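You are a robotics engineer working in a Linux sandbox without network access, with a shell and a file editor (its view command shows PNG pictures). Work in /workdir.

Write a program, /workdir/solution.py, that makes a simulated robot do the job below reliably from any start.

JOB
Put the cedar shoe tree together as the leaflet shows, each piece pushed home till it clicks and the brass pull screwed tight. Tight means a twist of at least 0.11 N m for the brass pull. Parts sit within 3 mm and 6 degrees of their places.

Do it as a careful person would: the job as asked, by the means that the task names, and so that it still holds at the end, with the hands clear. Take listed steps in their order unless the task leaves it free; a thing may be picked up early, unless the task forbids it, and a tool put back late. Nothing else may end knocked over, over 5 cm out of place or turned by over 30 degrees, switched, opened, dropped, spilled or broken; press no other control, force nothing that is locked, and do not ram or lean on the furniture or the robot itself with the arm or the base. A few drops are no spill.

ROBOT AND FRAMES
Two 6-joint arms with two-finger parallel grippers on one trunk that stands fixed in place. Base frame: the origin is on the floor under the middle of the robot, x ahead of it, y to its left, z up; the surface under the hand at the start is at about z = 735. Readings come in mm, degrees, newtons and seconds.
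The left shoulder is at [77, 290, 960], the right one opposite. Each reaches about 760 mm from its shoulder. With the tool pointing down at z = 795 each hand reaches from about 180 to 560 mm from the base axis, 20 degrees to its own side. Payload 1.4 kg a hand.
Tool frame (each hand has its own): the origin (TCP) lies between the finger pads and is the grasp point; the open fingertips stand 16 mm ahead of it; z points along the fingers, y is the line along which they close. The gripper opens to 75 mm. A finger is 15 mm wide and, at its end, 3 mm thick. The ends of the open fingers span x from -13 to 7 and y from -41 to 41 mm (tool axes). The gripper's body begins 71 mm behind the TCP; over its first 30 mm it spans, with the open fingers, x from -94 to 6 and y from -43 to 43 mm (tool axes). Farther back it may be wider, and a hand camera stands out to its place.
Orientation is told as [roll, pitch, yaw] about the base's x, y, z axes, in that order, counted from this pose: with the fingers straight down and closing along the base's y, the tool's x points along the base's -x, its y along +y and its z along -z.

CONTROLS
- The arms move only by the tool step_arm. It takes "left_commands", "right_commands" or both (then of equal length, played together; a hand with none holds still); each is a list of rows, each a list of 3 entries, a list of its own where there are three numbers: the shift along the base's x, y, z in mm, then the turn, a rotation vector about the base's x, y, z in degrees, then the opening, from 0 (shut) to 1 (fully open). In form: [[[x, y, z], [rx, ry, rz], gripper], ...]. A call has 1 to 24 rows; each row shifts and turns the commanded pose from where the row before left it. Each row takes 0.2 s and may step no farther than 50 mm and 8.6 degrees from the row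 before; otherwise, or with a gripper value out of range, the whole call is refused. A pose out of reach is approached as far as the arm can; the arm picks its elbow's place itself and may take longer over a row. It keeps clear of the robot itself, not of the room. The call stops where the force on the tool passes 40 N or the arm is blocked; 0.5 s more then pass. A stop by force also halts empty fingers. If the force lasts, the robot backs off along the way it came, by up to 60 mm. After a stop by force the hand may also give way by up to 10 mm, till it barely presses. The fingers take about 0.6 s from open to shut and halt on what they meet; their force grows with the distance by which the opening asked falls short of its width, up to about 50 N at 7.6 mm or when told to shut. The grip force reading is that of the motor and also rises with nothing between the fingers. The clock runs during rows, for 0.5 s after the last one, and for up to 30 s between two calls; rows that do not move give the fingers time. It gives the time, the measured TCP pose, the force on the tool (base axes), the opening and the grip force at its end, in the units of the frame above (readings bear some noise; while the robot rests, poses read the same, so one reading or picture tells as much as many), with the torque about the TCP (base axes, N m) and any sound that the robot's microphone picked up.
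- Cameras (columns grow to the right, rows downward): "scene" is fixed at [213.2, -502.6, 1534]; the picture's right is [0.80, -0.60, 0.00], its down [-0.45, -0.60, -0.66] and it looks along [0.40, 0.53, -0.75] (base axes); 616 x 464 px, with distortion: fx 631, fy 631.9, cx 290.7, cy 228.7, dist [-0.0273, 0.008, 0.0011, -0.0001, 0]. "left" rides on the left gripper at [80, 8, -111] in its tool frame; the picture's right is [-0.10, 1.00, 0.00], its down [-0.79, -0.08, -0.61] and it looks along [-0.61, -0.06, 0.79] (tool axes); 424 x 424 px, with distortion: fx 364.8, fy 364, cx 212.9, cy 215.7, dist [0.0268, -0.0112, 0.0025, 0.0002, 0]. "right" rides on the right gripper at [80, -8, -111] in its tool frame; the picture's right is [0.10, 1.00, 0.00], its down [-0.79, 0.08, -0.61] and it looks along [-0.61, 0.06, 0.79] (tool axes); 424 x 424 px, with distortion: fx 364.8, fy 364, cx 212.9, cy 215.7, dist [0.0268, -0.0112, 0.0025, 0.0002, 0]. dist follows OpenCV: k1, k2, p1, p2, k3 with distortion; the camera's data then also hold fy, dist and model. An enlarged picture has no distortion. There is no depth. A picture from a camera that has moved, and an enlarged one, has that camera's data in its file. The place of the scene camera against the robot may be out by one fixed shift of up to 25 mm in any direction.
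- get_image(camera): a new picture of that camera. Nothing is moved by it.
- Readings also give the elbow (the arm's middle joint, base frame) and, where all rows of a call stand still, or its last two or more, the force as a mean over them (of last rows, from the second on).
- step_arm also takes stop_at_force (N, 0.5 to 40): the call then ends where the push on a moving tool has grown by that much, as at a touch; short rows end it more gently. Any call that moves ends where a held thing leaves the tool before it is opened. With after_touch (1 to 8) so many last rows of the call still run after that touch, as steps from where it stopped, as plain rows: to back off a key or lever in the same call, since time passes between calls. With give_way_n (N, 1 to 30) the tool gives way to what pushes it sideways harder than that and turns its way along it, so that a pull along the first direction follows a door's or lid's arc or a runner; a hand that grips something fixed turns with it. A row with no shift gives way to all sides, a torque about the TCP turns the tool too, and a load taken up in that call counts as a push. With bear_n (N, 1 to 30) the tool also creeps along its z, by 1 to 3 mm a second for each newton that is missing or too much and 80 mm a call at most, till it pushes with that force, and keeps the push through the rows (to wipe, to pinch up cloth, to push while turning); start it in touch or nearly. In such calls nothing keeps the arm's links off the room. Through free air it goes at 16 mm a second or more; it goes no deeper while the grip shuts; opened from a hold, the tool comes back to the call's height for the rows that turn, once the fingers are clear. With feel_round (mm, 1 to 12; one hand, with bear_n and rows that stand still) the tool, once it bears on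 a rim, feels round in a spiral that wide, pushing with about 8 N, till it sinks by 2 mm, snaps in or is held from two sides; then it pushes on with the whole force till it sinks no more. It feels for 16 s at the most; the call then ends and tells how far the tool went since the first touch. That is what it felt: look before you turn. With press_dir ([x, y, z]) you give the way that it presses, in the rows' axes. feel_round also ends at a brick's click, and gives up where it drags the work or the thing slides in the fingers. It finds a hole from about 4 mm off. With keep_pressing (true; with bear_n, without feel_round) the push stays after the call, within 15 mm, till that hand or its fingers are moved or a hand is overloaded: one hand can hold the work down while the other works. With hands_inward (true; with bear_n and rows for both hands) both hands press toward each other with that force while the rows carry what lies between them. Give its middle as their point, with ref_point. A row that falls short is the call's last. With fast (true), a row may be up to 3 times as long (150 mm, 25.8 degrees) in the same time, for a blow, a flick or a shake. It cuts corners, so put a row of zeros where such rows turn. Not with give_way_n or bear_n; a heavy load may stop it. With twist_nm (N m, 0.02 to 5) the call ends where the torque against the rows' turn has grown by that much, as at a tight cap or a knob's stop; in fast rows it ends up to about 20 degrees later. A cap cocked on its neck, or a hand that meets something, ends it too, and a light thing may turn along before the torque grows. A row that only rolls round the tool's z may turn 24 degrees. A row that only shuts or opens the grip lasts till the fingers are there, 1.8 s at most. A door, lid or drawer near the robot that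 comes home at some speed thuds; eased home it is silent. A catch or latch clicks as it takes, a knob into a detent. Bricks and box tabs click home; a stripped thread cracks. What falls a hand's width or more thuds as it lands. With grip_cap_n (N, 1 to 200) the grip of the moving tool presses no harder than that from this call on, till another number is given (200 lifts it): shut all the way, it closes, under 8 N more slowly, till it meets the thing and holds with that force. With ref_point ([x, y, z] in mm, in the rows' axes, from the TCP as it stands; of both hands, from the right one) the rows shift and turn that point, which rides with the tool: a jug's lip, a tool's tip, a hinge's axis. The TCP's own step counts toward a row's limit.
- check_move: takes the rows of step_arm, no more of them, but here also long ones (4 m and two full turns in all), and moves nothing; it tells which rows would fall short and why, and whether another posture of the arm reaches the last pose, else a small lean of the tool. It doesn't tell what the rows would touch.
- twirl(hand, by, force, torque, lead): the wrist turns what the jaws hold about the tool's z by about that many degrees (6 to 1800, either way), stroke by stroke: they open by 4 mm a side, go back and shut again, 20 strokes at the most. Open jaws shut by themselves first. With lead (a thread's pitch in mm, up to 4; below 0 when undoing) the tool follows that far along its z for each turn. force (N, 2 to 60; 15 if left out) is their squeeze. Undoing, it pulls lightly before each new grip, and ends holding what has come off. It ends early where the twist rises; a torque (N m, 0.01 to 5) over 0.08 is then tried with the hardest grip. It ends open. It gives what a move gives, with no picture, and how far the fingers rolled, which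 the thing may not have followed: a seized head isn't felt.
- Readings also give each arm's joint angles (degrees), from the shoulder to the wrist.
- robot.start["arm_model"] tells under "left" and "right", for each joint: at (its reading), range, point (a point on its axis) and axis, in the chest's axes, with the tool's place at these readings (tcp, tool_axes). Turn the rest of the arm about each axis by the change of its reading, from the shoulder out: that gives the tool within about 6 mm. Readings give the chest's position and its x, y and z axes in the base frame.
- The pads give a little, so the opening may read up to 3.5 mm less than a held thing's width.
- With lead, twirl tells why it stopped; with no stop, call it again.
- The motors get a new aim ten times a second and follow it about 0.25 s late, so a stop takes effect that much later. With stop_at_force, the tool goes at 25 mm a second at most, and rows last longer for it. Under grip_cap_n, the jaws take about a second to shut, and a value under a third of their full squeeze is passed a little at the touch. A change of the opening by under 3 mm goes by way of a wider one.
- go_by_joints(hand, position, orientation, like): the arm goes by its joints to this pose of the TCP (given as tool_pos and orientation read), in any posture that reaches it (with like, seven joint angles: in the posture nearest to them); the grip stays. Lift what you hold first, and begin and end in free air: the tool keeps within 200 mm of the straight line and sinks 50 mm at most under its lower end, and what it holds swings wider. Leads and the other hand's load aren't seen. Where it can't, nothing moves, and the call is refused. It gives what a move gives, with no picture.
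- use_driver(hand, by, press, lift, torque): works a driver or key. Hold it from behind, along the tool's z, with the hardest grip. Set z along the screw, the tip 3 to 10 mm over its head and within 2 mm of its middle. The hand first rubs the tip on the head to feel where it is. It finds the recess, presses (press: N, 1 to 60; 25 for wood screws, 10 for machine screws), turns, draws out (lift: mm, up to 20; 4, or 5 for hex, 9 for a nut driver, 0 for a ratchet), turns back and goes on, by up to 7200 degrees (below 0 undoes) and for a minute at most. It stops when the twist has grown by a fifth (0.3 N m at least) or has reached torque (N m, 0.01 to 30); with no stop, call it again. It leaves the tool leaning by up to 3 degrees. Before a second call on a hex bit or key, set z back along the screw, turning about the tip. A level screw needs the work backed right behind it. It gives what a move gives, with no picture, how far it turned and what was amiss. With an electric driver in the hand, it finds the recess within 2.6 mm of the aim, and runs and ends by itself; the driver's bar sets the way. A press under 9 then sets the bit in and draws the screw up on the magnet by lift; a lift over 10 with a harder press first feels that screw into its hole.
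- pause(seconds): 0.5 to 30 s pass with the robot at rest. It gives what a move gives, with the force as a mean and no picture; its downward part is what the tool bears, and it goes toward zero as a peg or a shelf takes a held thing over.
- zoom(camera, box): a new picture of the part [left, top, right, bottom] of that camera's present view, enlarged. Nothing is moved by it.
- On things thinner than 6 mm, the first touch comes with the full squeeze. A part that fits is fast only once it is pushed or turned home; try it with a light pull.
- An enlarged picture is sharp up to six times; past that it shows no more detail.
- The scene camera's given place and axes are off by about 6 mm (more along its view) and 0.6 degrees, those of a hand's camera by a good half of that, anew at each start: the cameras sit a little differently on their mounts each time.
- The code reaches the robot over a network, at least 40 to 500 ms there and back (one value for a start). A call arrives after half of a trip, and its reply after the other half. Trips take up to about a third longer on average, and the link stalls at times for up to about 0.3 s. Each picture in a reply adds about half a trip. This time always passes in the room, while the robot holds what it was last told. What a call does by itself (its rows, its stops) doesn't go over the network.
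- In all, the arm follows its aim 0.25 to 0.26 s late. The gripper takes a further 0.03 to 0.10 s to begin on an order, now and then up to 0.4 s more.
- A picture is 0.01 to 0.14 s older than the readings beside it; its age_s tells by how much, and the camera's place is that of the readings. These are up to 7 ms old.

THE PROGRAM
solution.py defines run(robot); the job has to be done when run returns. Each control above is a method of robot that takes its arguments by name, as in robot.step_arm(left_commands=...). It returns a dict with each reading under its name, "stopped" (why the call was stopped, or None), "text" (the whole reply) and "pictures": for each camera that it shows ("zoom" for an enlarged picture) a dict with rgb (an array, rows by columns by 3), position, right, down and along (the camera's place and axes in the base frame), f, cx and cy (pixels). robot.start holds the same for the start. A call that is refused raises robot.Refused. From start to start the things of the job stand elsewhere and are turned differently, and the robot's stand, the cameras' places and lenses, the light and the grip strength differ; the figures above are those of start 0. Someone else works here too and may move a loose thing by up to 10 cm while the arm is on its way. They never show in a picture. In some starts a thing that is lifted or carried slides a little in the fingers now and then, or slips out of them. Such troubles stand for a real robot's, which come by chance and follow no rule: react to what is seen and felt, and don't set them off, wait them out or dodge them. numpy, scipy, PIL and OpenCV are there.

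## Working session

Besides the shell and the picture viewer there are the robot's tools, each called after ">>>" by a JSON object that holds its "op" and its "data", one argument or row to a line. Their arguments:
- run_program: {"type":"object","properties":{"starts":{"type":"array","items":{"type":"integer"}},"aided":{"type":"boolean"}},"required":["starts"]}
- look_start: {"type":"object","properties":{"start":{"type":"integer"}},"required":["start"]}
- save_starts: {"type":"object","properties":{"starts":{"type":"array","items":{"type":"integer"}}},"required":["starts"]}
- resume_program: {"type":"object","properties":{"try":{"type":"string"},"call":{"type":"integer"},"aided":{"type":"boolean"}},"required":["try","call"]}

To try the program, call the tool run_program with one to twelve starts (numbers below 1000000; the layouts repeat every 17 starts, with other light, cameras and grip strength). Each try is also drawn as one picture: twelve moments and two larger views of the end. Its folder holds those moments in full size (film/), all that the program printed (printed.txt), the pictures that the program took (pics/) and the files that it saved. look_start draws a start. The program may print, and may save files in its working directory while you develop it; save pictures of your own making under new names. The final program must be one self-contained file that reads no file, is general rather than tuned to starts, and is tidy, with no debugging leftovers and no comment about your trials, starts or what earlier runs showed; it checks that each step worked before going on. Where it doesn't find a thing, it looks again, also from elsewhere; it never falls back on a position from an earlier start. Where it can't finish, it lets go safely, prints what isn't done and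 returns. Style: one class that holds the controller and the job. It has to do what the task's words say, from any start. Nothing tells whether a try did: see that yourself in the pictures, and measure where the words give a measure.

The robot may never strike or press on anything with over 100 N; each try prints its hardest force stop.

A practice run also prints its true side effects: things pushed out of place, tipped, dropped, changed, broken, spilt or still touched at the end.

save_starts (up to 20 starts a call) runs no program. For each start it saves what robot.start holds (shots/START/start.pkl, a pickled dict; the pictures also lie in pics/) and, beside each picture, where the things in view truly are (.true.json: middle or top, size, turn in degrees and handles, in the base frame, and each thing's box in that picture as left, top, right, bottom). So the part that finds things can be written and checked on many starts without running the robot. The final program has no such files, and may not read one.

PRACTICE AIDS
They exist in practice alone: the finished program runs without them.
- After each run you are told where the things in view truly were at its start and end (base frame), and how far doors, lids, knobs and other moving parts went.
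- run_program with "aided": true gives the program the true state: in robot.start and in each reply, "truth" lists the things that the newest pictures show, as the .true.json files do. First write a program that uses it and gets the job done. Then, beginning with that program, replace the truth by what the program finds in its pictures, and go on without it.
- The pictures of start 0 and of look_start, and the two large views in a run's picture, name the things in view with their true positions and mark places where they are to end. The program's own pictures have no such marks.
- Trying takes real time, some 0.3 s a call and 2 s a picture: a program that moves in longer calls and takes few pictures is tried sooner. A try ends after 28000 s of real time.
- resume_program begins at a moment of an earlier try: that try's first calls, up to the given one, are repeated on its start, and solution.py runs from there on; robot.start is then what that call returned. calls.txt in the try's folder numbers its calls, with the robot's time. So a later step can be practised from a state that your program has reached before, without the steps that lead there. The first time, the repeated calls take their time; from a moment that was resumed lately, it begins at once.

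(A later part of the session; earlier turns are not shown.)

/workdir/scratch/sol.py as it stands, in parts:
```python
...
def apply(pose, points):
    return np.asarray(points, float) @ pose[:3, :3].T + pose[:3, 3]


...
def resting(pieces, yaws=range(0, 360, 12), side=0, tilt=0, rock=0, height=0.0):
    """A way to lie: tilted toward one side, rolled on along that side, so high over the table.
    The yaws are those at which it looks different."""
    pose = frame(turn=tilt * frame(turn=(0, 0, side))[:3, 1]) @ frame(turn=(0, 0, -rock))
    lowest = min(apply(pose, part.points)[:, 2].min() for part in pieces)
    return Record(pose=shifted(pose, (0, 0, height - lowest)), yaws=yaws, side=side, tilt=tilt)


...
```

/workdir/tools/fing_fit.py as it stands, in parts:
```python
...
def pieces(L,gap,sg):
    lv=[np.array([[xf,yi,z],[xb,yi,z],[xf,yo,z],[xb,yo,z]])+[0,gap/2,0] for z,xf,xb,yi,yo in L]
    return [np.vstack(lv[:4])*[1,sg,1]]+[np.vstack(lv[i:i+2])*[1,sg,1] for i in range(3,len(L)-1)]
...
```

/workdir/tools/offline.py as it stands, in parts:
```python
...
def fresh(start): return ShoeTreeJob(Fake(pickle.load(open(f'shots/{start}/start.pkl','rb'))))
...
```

```bash
cd /workdir && cat src/shapes.txt && cat src/dev.py src/xf.py src/xr.py && cat tools/build.sh tools/ed.py tools/offline.py tools/mkcp.py tools/pics.py && ls runs | tail -30
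```

```text
TOE_CORNERS = """
0,23.7,0 0,-15,0 0,26.1,31.1 0,25.7,36.4 0,-15,51.9 0,10.5,52 15.8,3.2,52.2 30.9,35,0 26.4,1.1,49.2
42.6,37.8,0 35.2,36.3,13.4 44.2,36.6,18.6 35.5,35.8,19.6 46.6,38.3,12.5 55.7,38.1,0 57.7,37.4,12.5
56.5,35,18 59.9,-15,33.5 69.8,35.1,0 70.9,34.3,12.3 70.6,30.9,17.8 82.5,30.5,0 84.1,29.2,12.3
84.5,24.3,19.1 93.9,24.7,0 102.4,19.3,0 96.3,22.9,12.7 102.7,-15,18.5 97,17.5,19.5 95.4,-15,22
96.6,3.7,25.9 109.5,13.6,0 113.5,3.9,0 114.7,-5.6,0 107.1,-15,0 114.7,-7.8,5.2 106.7,-15,10.5
111,-11.3,11.7 113,10.2,12.9 105.7,16.4,14.3 106.2,-15,14.7 111.7,-10,16.1 114.3,5.1,18.3
107.4,11,19.2 112.6,-6,19.3 112.9,-0.8,20.6 106.7,2.1,22.9 117.9,-2.2,5.1 117.7,4.3,7.5
115.8,-5.4,16 117.5,-0.5,16.6"""
WING_CORNERS = """
0,-35.2,0 0,-16,0 0,-35.7,18.8 0,-34.3,30.1 0,-32.4,34.4 0,-16,48.6 12.5,-37.6,0 11.5,-16,45.7
23.5,-39.5,0 20.9,-39.4,13.4 18.1,-38.2,21 19.9,-35.3,29 23.3,-16,42.4 33,-40.7,0 30.4,-40.9,12.2
28,-39.8,18.9 29.2,-36.1,25.8 41.4,-40.7,0 39.5,-41.2,11.5 38.6,-39.9,17.3 38.8,-36,22.9 48.5,-40,0
49.1,-40,10.6 49.1,-38.4,15.8 48.9,-34.9,20.5 49.5,-16,34.6 56.4,-38.3,0 59.3,-37.4,9.8
59.1,-36,14.5 67.5,-35,0 69.6,-34.1,9.2 68.8,-33.4,13.5 68.9,-30.1,18.2 78.8,-30.7,0 79,-30.6,8.4
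77.9,-30.2,12.7 78,-26.6,18 88.3,-26.1,0 93.7,-23,6.8 87.1,-26.9,7.5 86.5,-26.5,12.5
94.3,-22.3,12.7 93.3,-20.7,16.9 86.1,-23.4,17.7 90.7,-16,21.8 95.9,-21.8,0 100.6,-18.7,0
104.4,-16,0 104.2,-16,9.4 100.2,-18.6,11.9 103.6,-16,14 99.1,-18.4,15.6 101.4,-16,16.7
96.7,-16,19.5"""
HEEL_CORNERS = """
-57.3,6.8,0 -58.3,0,0 -57.1,-7.1,0 -57.8,8.7,8 -58.9,1.6,8 -58.6,-6.1,8 -55.9,-10.8,8 -55.1,12.3,28
-57.7,6.2,28 -58.6,0.4,28 -58,-4.8,28 -56,-10.1,28 -55.8,6.3,39 -57.3,0,39 -55.5,-7.1,39
-49.9,17.3,0 -54.4,12.6,0 -53.6,-13.3,0 -48.3,-18.3,0 -46.9,20.1,8 -52.5,15.8,8 -52.8,-15.2,8
-46.3,-20.2,8 -45,21.3,17 -49.5,18.7,17 -53.6,14.9,17 -53.9,-14.3,17 -49,-18.7,17 -50.1,17.4,28
-51.3,-16.1,28 -49.5,15.9,39 -53.9,11.7,39 -52.1,-13.1,39 -49.2,-16.1,39 -45.5,16.4,50
-50.4,12.2,50 -53.3,7.1,50 -54.7,-0.1,50 -53.1,-7.5,50 -49.4,-12.8,50 -45,-16.3,50 -42.6,21.9,0
-42.1,-21.6,0 -35.5,-23.6,0 -38.2,23.9,8 -36.4,-24.1,8 -39.3,23.6,17 -44.7,-21.3,17 -39.5,-23.4,17
-36.4,24,28 -43.9,21.5,28 -43.8,-21.2,28 -35.1,-23.9,28 -36.1,22.8,39 -43.7,19.7,39 -45,-18.7,39
-37.6,-21.9,39 -40.1,19.2,50 -40.3,-18.6,50 -34.2,24.3,0 -25.9,-25.1,0 -27.2,26,8 -25.5,-25.7,8
-31.1,25.7,17 -30.6,-25.4,17 -27.2,25.4,28 -25,-25.3,28 -26.6,24,39 -26.1,-23.9,39 -33,21,50
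-34.2,-20.3,50 -25.3,-21.6,50 -25,25.4,0 -18.8,26.5,17 -17,-26.7,17 -15.5,25.5,28 -23.8,22.1,50
-13.6,25.3,0 -13.6,-25.8,0 -14.3,26.2,8 -13.6,-26.5,8 -13.5,-25.9,28 -11.8,22.3,50 -13.5,-22.3,50
0,23.8,0 0,-26,0 0,24.4,8 0,-26.6,8 0,24.7,17 0,-26.9,17 0,24,28 0,-26.2,28 0,-24.7,39 0,21.4,50
0,-22.6,50"""


# ======== development harness (not part of the final program)
import pickle, os, sys, time, traceback, copy
np.set_printoptions(suppress=True, linewidth=200, precision=1)
TRUE = {'cedar toe block': ('toe', 78.3, (58, 13, 26)), 'cedar side wing': ('wing', -40.7, (51, -27.4, 24)),
        'cedar heel block': ('heel', -113.5, (-31.4, 1.4, 25))}
class Proxy:
    Refused = None
    def __init__(s, robot, n=0):
        s.r = robot; s.start = robot.start; s.n = n; s.Refused = robot.Refused; s.truth = {}; s.log = []; s.last = robot.start
    def __getattr__(s, name):
        f = getattr(s.r, name)
        def call(**kw):
            out = f(**kw); s.n += 1
            if 't' in out: s.last = out
            s.any = out
            for t in out.get('truth') or []: s.truth[t['name']] = t
            lines = [l for l in out.get('text', '').split('\n') if not l.startswith(('t:', 'left_', 'right_', 'chest', 'left joints', 'right joints', 'Picture', 'picture'))]
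            if name not in ('get_image', 'zoom') and (lines or out['stopped']): print(f'  [{s.n}] {name}:', ' | '.join(lines)[:400], out['stopped'] or '')
            s.log.append((name, kw, {k: v for k, v in out.items() if k != 'pictures'}))
            return out
        return call
class Dev(ShoeTreeJob):
    def say(s, *a): print(f'[{s.robot.n}]', *a)
    def point(s, name):
        d = {k: v for k, v in s.__dict__.items() if k not in ('robot', 'shots', 'view')}
        pickle.dump((s.robot.n, d), open(f'cp_{name}.pkl', 'wb')); s.say('CHECKPOINT', name, 't', s.robot.last['t'])
    def picture(s, arm, *a, **k):
        s.flush(); before = pickle.dumps({k: v for k, v in s.__dict__.items() if k not in ('robot', 'shots', 'view')})
        v = super().picture(arm, *a, **k); r = s.robot.any
        pic = list(r['pictures'].values())[0]
        s.view = (v, pic['rgb'], s.robot.n); v.notes = []
        pickle.dump((before, r), open(f'v{s.robot.n:03d}.pkl', 'wb'))
        return v
    def sense(s, reply):
        s.flush(); return super().sense(reply)
    def flush(s):
        if getattr(s, 'view', None) is None: return
        v, rgb, n = s.view; s.view = None
        im = np.ascontiguousarray(rgb[..., ::-1])
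        for t in s.things + [None]:
            if t is not None and t.pose is None: continue
            for part in (t.pieces if t else v.grippers[v.arm.name][:2]):
                P, _ = outline(v, part, s.seen_from(v, t), 7)
                for p in project(v, P):
                    if abs(p).max() < 2000: cv2.circle(im, tuple(np.round(p * 4).astype(int).tolist()), 2, (0, 255, 0) if t else (255, 255, 0), -1, cv2.LINE_AA, 2)
        cv2.putText(im, f'{n} {v.arm.name}', (4, 14), 0, 0.5, (255, 0, 0), 1, cv2.LINE_AA)
        cv2.imwrite(f'o{n:03d}.jpg', im)
    def fit(s, view, thing, *a, **k):
        f = super().fit(view, thing, *a, **k); view.lastfit = f; view.notes.append(round(float(f.quality),2)); return f
    def track(s, view, thing, *a, **k):
        view.notes=[]; old = s.seen_from(view, thing); r = super().track(view, thing, *a, **k); f = view.lastfit
        if r is not None or getattr(thing,'holder',None) or (a[1:] and a[1]): s.say(f'track {view.arm.name} {thing.name if thing else "fingers"}{" held" if thing and thing.holder else ""}: {r} q={view.notes} shown={f.shown:.2f} n={f.count}', twist(old, s.seen_from(view, thing)) if r else '', s.versus(thing) if r else '')
        return r
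    def detect(s, view, thing, *a, **k):
        r = super().detect(view, thing, *a, **k)
        if r or thing.pose is not None: s.say(f'detect {view.arm.name} {thing.name}: {r}', (s.where(thing)[:3, 3], round(heading(s.where(thing)))) if r else '', s.versus(thing) if r else '')
        return r
    def versus(s, thing):
        if thing is None: return ''
        for k, (n, dy, c) in TRUE.items():
            if getattr(s, n) is thing and k in s.robot.truth:
                t = s.robot.truth[k]; W = s.where(thing)
                return f"vs truth {apply(W, c) - t['centre']} "
        return ''
    def glide(s, arm, *goals, **k):
        super().glide(arm, *goals, **k)
        s.say(f'move {arm.name} to {goals[-1][:3, 3]} miss {stride(goals[-1], s.tool(arm))}')
    def commands(s, arm, poses, loads=None):
        q, worst = arm.q + arm.offsets, 0
        for p in poses:
            q, m = joints_for(arm, p, q); worst = max(worst, m)
        if worst > 2: s.say('IKMISS', round(worst, 1), q)
        return super().commands(arm, poses, loads)
    def set_gap(s, arm, gap, **k):
        super().set_gap(arm, gap, **k); s.say(f'gap {arm.name} {gap} -> {arm.gap} force {s.robot.last[arm.name + "_grip_force"]}')
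    def scene(s, spot=None, half=70):
        p = s.robot.get_image(camera='scene')['pictures']['scene'] if not hasattr(s, 'scenecam') else s.scenecam
        s.scenecam = {k: v for k, v in p.items() if k != 'rgb'}
        if spot is not None:
            d = np.subtract(spot, p['position']); z = d @ p['along']; u = p['cx'] + p['f'] * (d @ p['right']) / z; v = p['cy'] + p['f'] * (d @ p['down']) / z
            u = int(np.clip(u, half, 616 - half)); v = int(np.clip(v, half * .75 + 1, 463 - half * .75))
            im = s.robot.zoom(camera='scene', box=[u - half, int(v - half * .75), u + half, int(v + half * .75)])['pictures']['zoom']['rgb']
            cv2.imwrite(f'o{s.robot.n:03d}.jpg', im[..., ::-1])
def boot(robot, path=None):
    if path is None: return Dev(Proxy(robot))
    n, d = pickle.load(open(path, 'rb')); job = Dev.__new__(Dev); job.__dict__.update(d); job.robot = Proxy(robot, n)
    return job
def run(robot):
    job = boot(robot, globals().get('RESUME'))
    real = sys.stdout; sys.stdout = open('log.txt', 'w')
    try: experiment(job)
    except Exception: traceback.print_exc(file=sys.stdout)
    job.flush(); pickle.dump(job.robot.log, open('log.pkl', 'wb')); job.point('end')
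    sys.stdout.close(); sys.stdout = real; lines = open('log.txt').read().split('\n')
    print('\n'.join(l[:110] for l in lines if l.startswith(('Trouble', 'Not fitted', 'The shoe')) or 'Error' in l or 'CHECKPOINT end' in l)[-700:])
def refresh(job):
    new = ShoeTreeJob(Proxy(type('R', (), dict(start=pickle.load(open('/workdir/shots/2/start.pkl', 'rb')), Refused=None))))
    for t in job.things:
        n = [o for o in new.things if o.name == t.name][0]
        for k, v in n.__dict__.items():
            if k not in ('pose', 'holder'): setattr(t, k, v)
class Dev2(Dev):
    def attempt(s, part, step):
        s.flush(); s.point(part.name.replace(' ', '_')); return super().attempt(part, step)
    def recover(s):
        s.say('RECOVER'); s.mishaps = getattr(s, 'mishaps', 0) + 1
        if (s.robot.last['t'] > globals().get('LIMIT', 900) or s.mishaps > 6) and among(s.pull, s.things): raise ValueError('dev limit')
        return super().recover()
    def pick(s, arm, thing, grip=None):
        s.say('PICK', arm.name, thing.name); return super().pick(arm, thing, grip)
    def put_down(s, thing, pose):
        s.say('PUT', thing.name, pose[:3, 3], round(heading(pose))); return super().put_down(thing, pose)
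    def thrust(s, thing, seat, ahead, force):
        r = super().thrust(thing, seat, ahead, force); s.say(f'thrust {ahead} {force} -> {s.misfit(thing, seat)} F {s.robot.last["left_force"]}'); return r
    def swing(s, first, last, height, press=0.0, **o):
        r = super().swing(first, last, height, press, **o); s.say(f'swing {first:.0f} {last:.0f} h {height:.1f} -> {heading(s.tool(s.left) @ DOWN):.0f} twist {s.left.twist} {r or ""}'); return r
    def pull_height(s):
        r = super().pull_height(); s.say(f'pull height {r:.1f}'); return r
    def wing_on_pins(s, out):
        s.say('wing misfit', s.misfit(s.wing, WING_SEAT)); return super().wing_on_pins(out)
def experiment(j):
    j.__class__ = Dev2
    j.run()
RESUME='/workdir/scratch/cp_029_start35.pkl'; LIMIT=1400
def experiment(j):
    j.__class__ = Dev2; j.mishaps = 0
    j.look(j.left, j.heel); j.attempt(j.heel, partial(j.fit_from_behind, j.heel, HEEL_SEAT)) and j.attempt(j.pull, j.fit_pull); j.recover()
#!/bin/sh
# usage: build.sh [dev files...]  -> solution.py
cd /workdir
cat src/00_head.py src/shapes.txt src/02_helpers.py src/03_core.py src/04_move.py src/05_job.py src/06_steps.py "$@" > ${OUT:-solution.py}
def sub(path, old, new, count=1):
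    s=open(path).read(); assert s.count(old)==count, (path, old, s.count(old)); open(path,'w').write(s.replace(old,new))
def span(path, first, last, new):
    s=open(path).read(); a=s.index(first); b=s.index(last,a) if last else len(s); open(path,'w').write(s[:a]+new+s[b:])
H,P,C,M,J,S=['/workdir/src/'+n for n in ('00_head.py','02_helpers.py','03_core.py','04_move.py','05_job.py','06_steps.py')]
import sys,pickle,json,time,importlib.util,subprocess,os
import numpy as np,cv2
sys.path.insert(0,'tools'); from mont import montage
np.set_printoptions(suppress=True,linewidth=200,precision=1)
subprocess.run('tools/build.sh',env=dict(os.environ,OUT='scratch/sol.py'),check=True)
sys.path.insert(0,'scratch'); import sol; from sol import *
class Fake:
    def __init__(s,st): s.start=st; s.reply=st
    def get_image(s,camera): return s.reply
def draw(job,view,rgb,things,k=1):
    im=cv2.resize(np.ascontiguousarray(rgb[...,::-1]),None,fx=k,fy=k)
    for t in things:
        if t is not None and t.pose is None: continue
        pieces=t.pieces if t else view.grippers[view.arm.name][:2]
        for part in pieces:
            P,n=outline(view,part,job.seen_from(view,t),4)
            for p in project(view,P):
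                if abs(p).max()<2000: cv2.circle(im,tuple(np.round(((p+.5)*k-.5)*4).astype(int)),3,(0,255,0) if t else (255,255,0),-1,cv2.LINE_AA,2)
    return im
def replay(path):
    before,r=pickle.load(open(path,'rb')); job=ShoeTreeJob.__new__(ShoeTreeJob); job.__dict__.update(pickle.loads(before))
    refresh(job); job.robot=Fake(r); name=list(r['pictures'])[0]; arm=getattr(job,name); view=job.picture(arm)
    return job,view,r['pictures'][name]['rgb']

def refresh(job):
    new=ShoeTreeJob(Fake(pickle.load(open('shots/2/start.pkl','rb'))))
    for t in job.things:
        n=[o for o in new.things if o.name==t.name][0]
        merged=len(t.pieces)>1 and t.name=='toe block'
        for k,v in n.__dict__.items():
            if k not in('pose','holder') : setattr(t,k,v)
        if merged: t.pieces=t.pieces+new.wing.pieces

def load(path):
    before,r=pickle.load(open(path,'rb')); job=ShoeTreeJob.__new__(ShoeTreeJob); job.__dict__.update(pickle.loads(before))
    new=ShoeTreeJob(Fake(pickle.load(open('shots/2/start.pkl','rb'))))
    for k,v in new.__dict__.items(): job.__dict__.setdefault(k,v)
    for a,b in list(zip(job.arms,new.arms))+[(t,[o for o in new.things if o.name==t.name][0]) for t in job.things]:
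        for k,v in b.__dict__.items(): a.__dict__.setdefault(k,v)
        if hasattr(b,'rests'): a.rests=b.rests
    job.robot=Fake(r); name=list(r['pictures'])[0]; arm=getattr(job,name)
    return job,arm,r['pictures'][name]['rgb']
def edges(job,view,rgb,thing,pieces,pose,k=3,crop=True):
    """green: close edge, yellow: edge but far, red: none"""
    im=cv2.resize(np.ascontiguousarray(rgb[...,::-1]),None,fx=k,fy=k,interpolation=cv2.INTER_CUBIC); allp=[]
    others=[solid(p,q,MARGINS[p.material]) for p,q in job.solids(view,thing)]
    for part in pieces:
        scale=max(apply(pose,part.points)[:,2].mean(),60)/view.focal[0]
        P,N=outline(view,part,pose,max(2,1.2/scale)); px=project(view,P)
        keep=((px>5)&(px<view.size-6)).all(1)
        keep[keep]=~covered(P[keep],part.material,others+[solid(o,pose,.3) for o in pieces if o is not part])
        if not keep.any(): continue
        P,N,px=P[keep],N[keep],px[keep]; off,found=find_edges(view,px,N,part.material,np.ceil(max(1.5,.8/scale))); allp.append(px)
        for p,o,f in zip(px,off,found):
            cv2.circle(im,tuple(np.round(((p+.5)*k-.5)*4).astype(int)),6,(0,0,255) if not f else (0,255,0) if abs(o*scale)<max(.45,.8*scale) else (0,255,255),-1,cv2.LINE_AA,2)
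    if crop and allp:
        px=np.vstack(allp); c=(px.min(0)+px.max(0))/2; h=max((px.max(0)-px.min(0)).max()/2+15,40)
        M=np.float32([[1,0,-(c[0]-h)*k],[0,1,-(c[1]-h)*k]]); im=cv2.warpAffine(im,M,(int(2*h*k),)*2); im=cv2.resize(im,(600,600))
    return im
def fresh(start): return ShoeTreeJob(Fake(pickle.load(open(f'shots/{start}/start.pkl','rb'))))
def feed(job,run,name,gap=75.):
    """makes the job's next picture the saved one of a clean run"""
    pic=json.load(open(f'runs/{run}/pics/{name}.json')); pic['rgb']=cv2.imread(f'runs/{run}/pics/{name}.png')[...,::-1].copy()
    arm=getattr(job,name[4:]); arm.gap=gap; pose=camera_pose(pic)@inverse(arm.camera)
    job.note_pose(arm,pose,job.posture(arm,pose)[0]); job.robot.reply={'pictures':{arm.name:pic}}
    return arm,pic['rgb']
"""mkcp.py run N -> scratch/cp_<run>.pkl : the state before picture N, to resume at call N-1"""
import sys; sys.path.insert(0,'tools')
from offline import *
run,n=sys.argv[1],int(sys.argv[2])
job,arm,rgb=load(f'runs/{run}/v{n:03d}.pkl')
d={k:v for k,v in job.__dict__.items() if k not in('robot','view')}
pickle.dump((n-1,d),open(f'scratch/cp_{run}.pkl','wb')); print([(t.name,t.pose is not None,t.last) for t in job.things])
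"""pics.py run first count cols width"""
import sys,glob,cv2,numpy as np,os
run,first,count,cols,w=sys.argv[1],*map(int,sys.argv[2:6])
fs=[f for f in sorted(glob.glob(f'runs/{run}/pics/*.png')) if int(os.path.basename(f)[:3])>=first][:count]
ims=[]
for f in fs:
    im=cv2.resize(cv2.imread(f),(w,w),interpolation=cv2.INTER_CUBIC); cv2.putText(im,os.path.basename(f)[:-4],(4,16),0,.55,(255,0,0),1,cv2.LINE_AA); ims.append(im)
while len(ims)%cols: ims.append(ims[0]*0)
cv2.imwrite('scratch/a.png',np.vstack([np.hstack(ims[i:i+cols]) for i in range(0,len(ims),cols)]))
029_start45
029_start47
029_start66
030_start39
030_start41
030_start45
030_start51
030_start52
030_start53
030_start54
030_start55
030_start57
030_start59
030_start60
030_start61
031_start52
032_start52
033_start35
034_start102
034_start103
034_start104
034_start105
034_start106
034_start107
034_start108
034_start109
034_start110
034_start111
034_start112
034_start113
```

```bash
cd /workdir && for s in 108 109 111; do echo == $s; ls runs/034_start$s | head; cat runs/034_start$s/printed.txt; wc -l runs/034_start$s/calls.txt; done; sed -n 1,70p runs/034_start108/calls.txt | cut -c1-200
```

```text
== 108
calls.txt
film
film.png
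pics
printed.txt
solution.py
Trouble with the side wing: the side wing could not be gripped.
Trouble with the side wing: the side wing is not to be found.
Trouble with the side wing: the side wing is not to be found.
Trouble with the side wing: the side wing is not to be found.
Trouble with the side wing: the side wing is not to be found.
Trouble with the side wing: the side wing is not to be found.
Trouble with the side wing: the side wing is not to be found.
Trouble with the side wing: the side wing is not to be found.
Not fitted: side wing, first tube, second tube, heel block, brass pull.
283 runs/034_start108/calls.txt
== 109
calls.txt
film
film.png
pics
printed.txt
solution.py
Trouble with the side wing: the toe block has slipped out of the fingers.
Trouble with the side wing: the side wing has slipped out of the fingers.
Trouble with the side wing: the side wing is not to be found.
Trouble with the side wing: the side wing is not to be found.
Trouble with the side wing: the side wing is not to be found.
Trouble with the side wing: the side wing is not to be found.
Trouble with the side wing: the side wing is not to be found.
Trouble with the side wing: the side wing is not to be found.
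Not fitted: side wing, first tube, second tube, heel block, brass pull.
285 runs/034_start109/calls.txt
== 111
calls.txt
film
film.png
pics
printed.txt
solution.py
Trouble with the side wing: the side wing does not face its pins.
Trouble with the side wing: the side wing is out of reach.
Trouble with the side wing: the side wing has slipped out of the fingers.
Trouble with the brass pull: the brass pull has slipped out of the fingers.
Trouble with the brass pull: the brass pull is out of reach.
Trouble with the brass pull: the brass pull is out of reach.
Trouble with the brass pull: the brass pull is out of reach.
Trouble with the brass pull: the brass pull has slipped out of the fingers.
Trouble with the brass pull: the brass pull is not to be found.
Trouble with the brass pull: the brass pull is not to be found.
Trouble with the brass pull: the brass pull is not to be found.
Not fitted: brass pull.
460 runs/034_start111/calls.txt
1 3.3 s step_arm
2 6.3 s step_arm
3 6.6 s get_image
4 11.1 s step_arm
5 11.4 s get_image
6 16.1 s step_arm
7 20.2 s step_arm
8 20.5 s get_image
9 23.2 s step_arm
10 23.5 s get_image
11 26.3 s step_arm
12 26.6 s get_image
13 28.3 s step_arm
14 30.5 s step_arm
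15 31.9 s step_arm
16 33.4 s step_arm
17 35.5 s step_arm
18 35.8 s get_image
19 41.1 s step_arm
20 41.5 s get_image
21 43.1 s step_arm
22 43.5 s get_image
23 45.6 s step_arm
24 47.0 s step_arm
25 49.2 s step_arm
26 51.2 s step_arm
27 51.5 s get_image
28 55.7 s step_arm
29 56.0 s get_image
30 58.5 s step_arm
31 58.9 s get_image
32 60.6 s step_arm
33 62.8 s step_arm
34 63.8 s step_arm
35 65.2 s step_arm
36 66.6 s step_arm
37 68.0 s step_arm
38 68.3 s get_image
39 69.6 s get_image
40 70.9 s get_image
41 73.5 s step_arm
42 75.7 s step_arm
43 76.7 s step_arm
44 78.8 s step_arm
45 84.4 s step_arm
46 87.4 s step_arm
47 87.7 s get_image
48 89.6 s step_arm
49 89.9 s get_image
50 93.8 s step_arm
51 94.1 s get_image
52 97.7 s step_arm
53 100.5 s step_arm
54 100.8 s get_image
55 104.5 s step_arm
56 104.8 s get_image
57 108.2 s step_arm
58 108.4 s get_image
59 112.1 s step_arm
60 112.4 s get_image
61 115.8 s step_arm
62 119.3 s step_arm
63 119.6 s get_image
64 123.5 s step_arm
65 126.9 s step_arm
66 127.2 s get_image
67 131.1 s step_arm
68 133.6 s step_arm
69 133.8 s get_image
70 136.7 s step_arm
```

```bash
cd /workdir && cat scratch/t67.py; sed -n 55,100p runs/034_start109/calls.txt | tr '\n' ';'; echo; ls runs/034_start109/pics | head -80 | tr '\n' ' '; echo; ls runs/034_start108/pics | head -60 | tr '\n' ' '; python3 tools/pics.py 034_start108 20 12 4 400
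```

```text
import sys; sys.path.insert(0,'tools')
from offline import *
ims=[]
for st,first,names in ((108,['004_right','006_left'],['060_right','063_right','069_right','072_right']),(109,['004_right','011_right'],['092_right','094_right','100_right','110_right'])):
    run=f'034_start{st}'; j=fresh(st)
    for r in j.wing.rests: print((-r.pose[2,:3]).round(2).tolist(),end=' ')
    for n in first:
        if os.path.exists(f'runs/{run}/pics/{n}.png'): arm,rgb=feed(j,run,n); j.look(arm,*j.things)
    j.forget(j.toe); j.forget(j.wing); j.wing.last=np.zeros(2)
    for n in names:
        if not os.path.exists(f'runs/{run}/pics/{n}.png'): continue
        arm,rgb=feed(j,run,n); t0=time.time(); ok=j.look(arm,j.wing); print(st,n,ok,round(time.time()-t0,1))
        view=j.picture(arm)
        if j.wing.pose is not None:
            print('  down',(-j.wing.pose[2,:3]).round(2).tolist(),'low',apply(j.wing.pose,j.wing.pieces[0].points)[:,2].min().round(1),apply(j.wing.pose,j.wing.middle))
            ims.append(edges(j,view,rgb,j.wing,j.wing.pieces,j.seen_from(view,j.wing)))
ims=[cv2.resize(i,(400,400)) for i in ims]
while len(ims)%4: ims.append(ims[0]*0)
cv2.imwrite('scratch/a.png',np.vstack([np.hstack(ims[i:i+4]) for i in range(0,len(ims),4)]))
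55 115.2 s get_image;56 119.8 s step_arm;57 120.0 s get_image;58 122.5 s step_arm;59 122.8 s get_image;60 124.6 s step_arm;61 126.7 s step_arm;62 128.1 s step_arm;63 129.5 s step_arm;64 130.9 s step_arm;65 131.1 s get_image;66 134.1 s step_arm;67 135.4 s step_arm;68 137.6 s step_arm;69 139.6 s step_arm;70 144.8 s step_arm;71 147.4 s step_arm;72 147.7 s get_image;73 150.6 s step_arm;74 150.8 s get_image;75 155.0 s step_arm;76 155.2 s get_image;77 159.7 s step_arm;78 162.4 s step_arm;79 162.7 s get_image;80 166.6 s step_arm;81 166.9 s get_image;82 170.9 s step_arm;83 171.2 s get_image;84 174.5 s step_arm;85 174.8 s get_image;86 179.5 s step_arm;87 179.8 s get_image;88 184.3 s step_arm;89 187.1 s step_arm;90 187.4 s get_image;91 192.1 s step_arm;92 194.4 s step_arm;93 194.7 s get_image;94 198.0 s step_arm;95 198.2 s get_image;96 200.7 s step_arm;97 201.0 s get_image;98 204.3 s step_arm;99 204.5 s get_image;100 208.5 s step_arm;
000_left.json 000_left.png 000_right.json 000_right.png 000_scene.json 000_scene.png 004_right.json 004_right.png 007_left.json 007_left.png 011_right.json 011_right.png 014_right.json 014_right.png 017_right.json 017_right.png 020_right.json 020_right.png 022_right.json 022_right.png 028_right.json 028_right.png 029_right.json 029_right.png 036_right.json 036_right.png 040_right.json 040_right.png 043_right.json 043_right.png 055_right.json 055_right.png 056_right.json 056_right.png 063_right.json 063_right.png 065_right.json 065_right.png 071_right.json 071_right.png 074_right.json 074_right.png 076_right.json 076_right.png 083_right.json 083_right.png 092_right.json 092_right.png 094_right.json 094_right.png 097_left.json 097_left.png 100_right.json 100_right.png 103_right.json 103_right.png 105_right.json 105_right.png 107_left.json 107_left.png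 110_right.json 110_right.png 113_left.json 113_left.png 117_right.json 117_right.png 119_left.json 119_left.png 121_left.json 121_left.png 124_left.json 124_left.png 127_right.json 127_right.png 131_right.json 131_right.png 133_right.json 133_right.png 137_left.json 137_left.png 
000_left.json 000_left.png 000_right.json 000_right.png 000_scene.json 000_scene.png 004_right.json 004_right.png 006_left.json 006_left.png 011_right.json 011_right.png 013_right.json 013_right.png 016_right.json 016_right.png 023_right.json 023_right.png 026_right.json 026_right.png 028_right.json 028_right.png 034_right.json 034_right.png 037_right.json 037_right.png 039_right.json 039_right.png 048_right.json 048_right.png 049_right.json 049_right.png 050_right.json 050_right.png 060_right.json 060_right.png 063_right.json 063_right.png 065_left.json 065_left.png 069_right.json 069_right.png 072_right.json 072_right.png 074_right.json 074_right.png 077_left.json 077_left.png 081_right.json 081_right.png 085_left.json 085_left.png 088_right.json 088_right.png 091_left.json 091_left.png 093_left.json 093_left.png 096_left.json 096_left.png 
```

View /workdir/scratch/a.png

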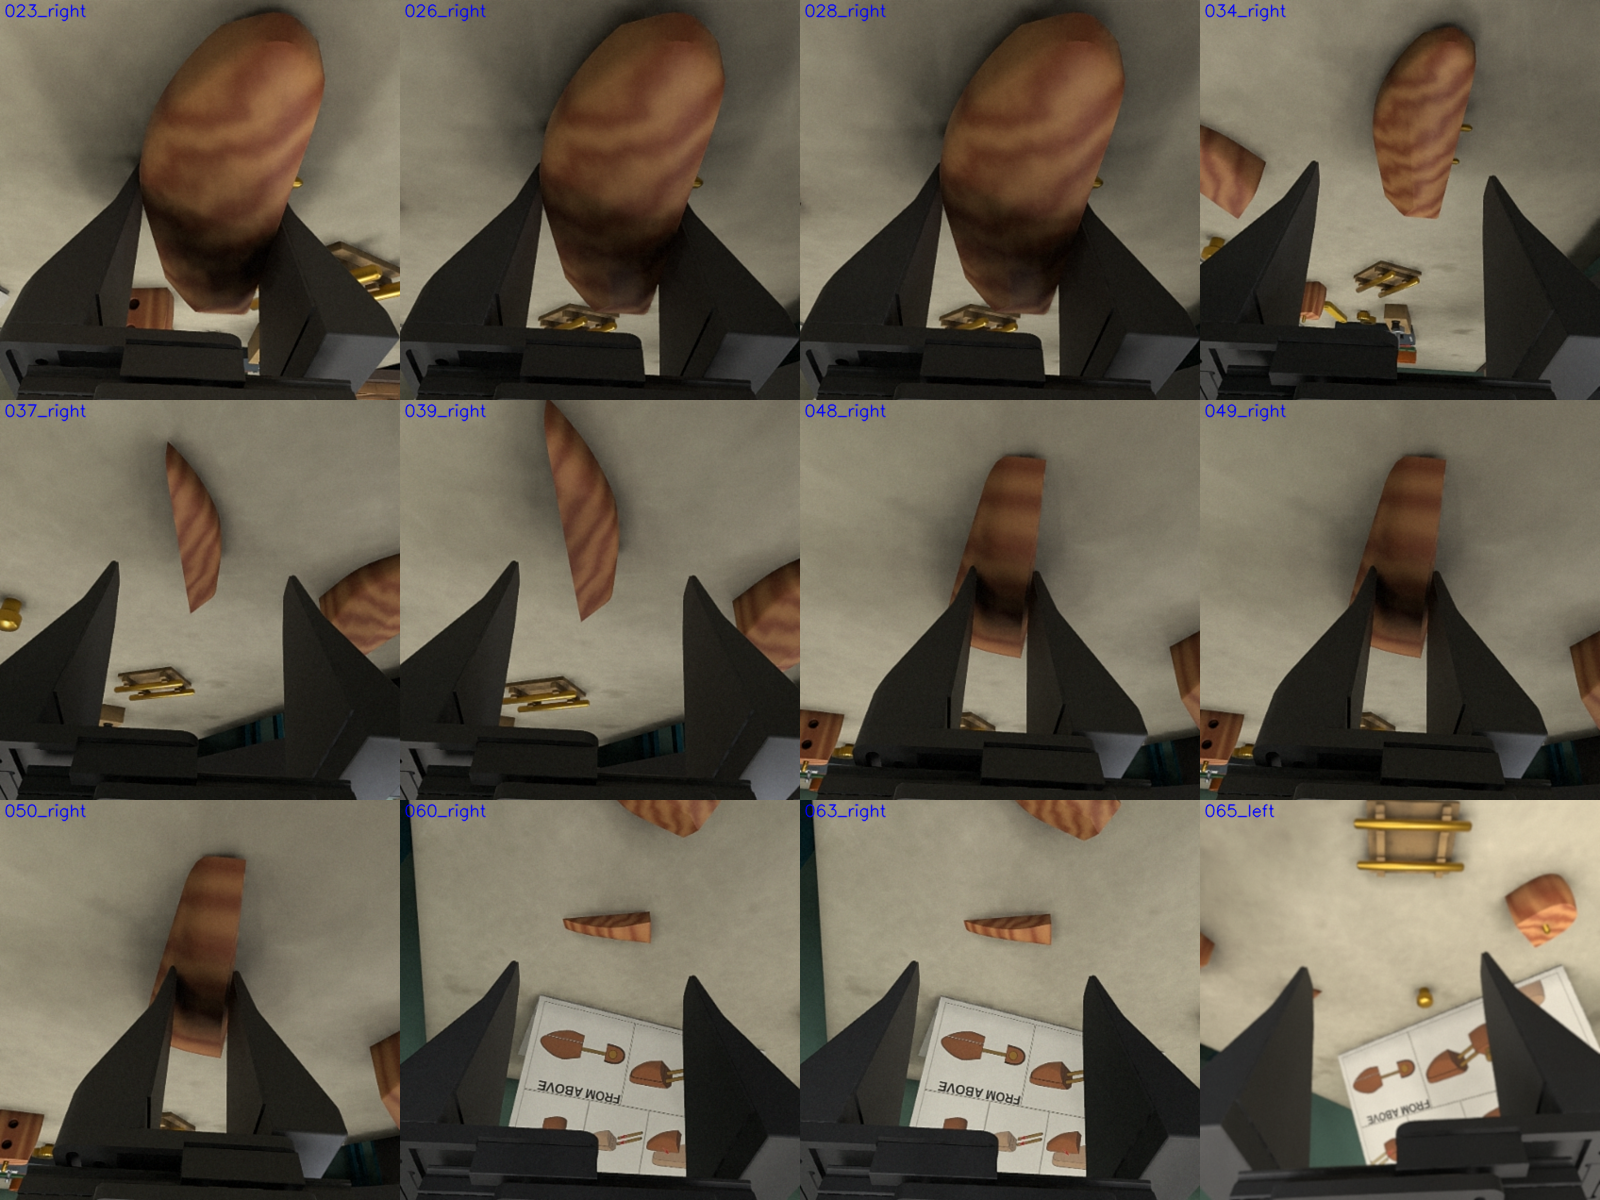

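```bash
cd /workdir && cat > scratch/t68.py <<'E'
import sys; sys.path.insert(0,'tools')
from offline import *
j=fresh(108); w=j.wing
P=w.pieces[0].points
from scipy.spatial import ConvexHull
com=np.array([37.5,-25.6,15.2])
H=ConvexHull(P)
# stable faces
for eq,s in zip(H.equations,H.simplices):
    n=eq[:3]; d=-(com@n+eq[3]); foot=com+n*d
    A=P[s]; M=np.c_[A[1]-A[0],A[2]-A[0]]; uv=np.linalg.lstsq(M,foot-A[0],rcond=None)[0]
    if uv.min()>-0.02 and uv.sum()<1.02: print('stable',n.round(2).tolist(),round(d,1),uv.round(2))
for side,edge,t0 in ((90,(37,-40.7,2.5),90),(-90,(37,-16,2.5),140)):
    for t in range(t0,-1,-10):
        best=min((apply(resting(w.pieces,side=side,tilt=t,rock=r).pose,com)[2],r) for r in range(-30,31,2))
        pose=resting(w.pieces,side=side,tilt=t,rock=best[1]).pose
        print(side,t,'com h',round(best[0],1),'rock',best[1],'edge h',apply(pose,edge)[2].round(1),'no rock',apply(resting(w.pieces,side=side,tilt=t).pose,edge)[2].round(1), 'top',apply(pose,P)[:,2].max().round(1))
E
python3 scratch/t68.py
```

```text
stable [0.24, -0.58, 0.78] 12.4 [0.1 0.7]
stable [-1.0, -0.0, -0.0] 37.5 [0.1 0.4]
stable [0.0, 1.0, 0.0] 9.6 [0.2 0.4]
stable [0.0, -0.0, -1.0] 15.2 [0.2 0.5]
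90 90 com h 9.6 rock 0 edge h 24.7 no rock 24.7 top 25.2
90 80 com h 12.1 rock 0 edge h 24.8 no rock 24.8 top 26.8
90 70 com h 14.2 rock 0 edge h 24.1 no rock 24.1 top 28.8
90 60 com h 15.9 rock 0 edge h 22.6 no rock 22.6 top 31.4
90 50 com h 17.1 rock 0 edge h 20.5 no rock 20.5 top 34.7
90 40 com h 17.8 rock 0 edge h 17.8 no rock 17.8 top 37.2
90 30 com h 18.0 rock 0 edge h 14.5 no rock 14.5 top 42.1
90 20 com h 17.6 rock 0 edge h 10.8 no rock 10.8 top 45.7
90 10 com h 16.6 rock 0 edge h 6.8 no rock 6.8 top 47.9
90 0 com h 15.2 rock -30 edge h 2.5 no rock 2.5 top 48.6
-90 140 com h 12.5 rock 22 edge h 28.1 no rock 35.3 top 38.9
-90 130 com h 12.9 rock 18 edge h 28.2 no rock 33.1 top 38.5
-90 120 com h 13.4 rock 12 edge h 27.9 no rock 30.2 top 35.8
-90 110 com h 14.1 rock 10 edge h 27.4 no rock 28.0 top 34.3
-90 100 com h 14.7 rock 0 edge h 26.4 no rock 26.4 top 26.8
-90 90 com h 15.5 rock -2 edge h 25.1 no rock 25.2 top 27.5
-90 80 com h 17.5 rock 0 edge h 24.8 no rock 24.8 top 32.8
-90 70 com h 19.4 rock 0 edge h 24.1 no rock 24.1 top 39.8
-90 60 com h 20.7 rock 0 edge h 22.6 no rock 22.6 top 45.7
-90 50 com h 21.3 rock 0 edge h 20.5 no rock 20.5 top 50.2
-90 40 com h 21.3 rock 0 edge h 17.8 no rock 17.8 top 53.1
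-90 30 com h 20.7 rock 0 edge h 14.5 no rock 14.5 top 54.4
-90 20 com h 19.4 rock 0 edge h 10.8 no rock 10.8 top 54.1
-90 10 com h 17.6 rock 0 edge h 6.8 no rock 6.8 top 52.2
-90 0 com h 15.2 rock -30 edge h 2.5 no rock 2.5 top 48.6
```

```bash
cd /workdir && python3 tools/pics.py 034_start109 63 12 4 400
```

```text
(no output)
```

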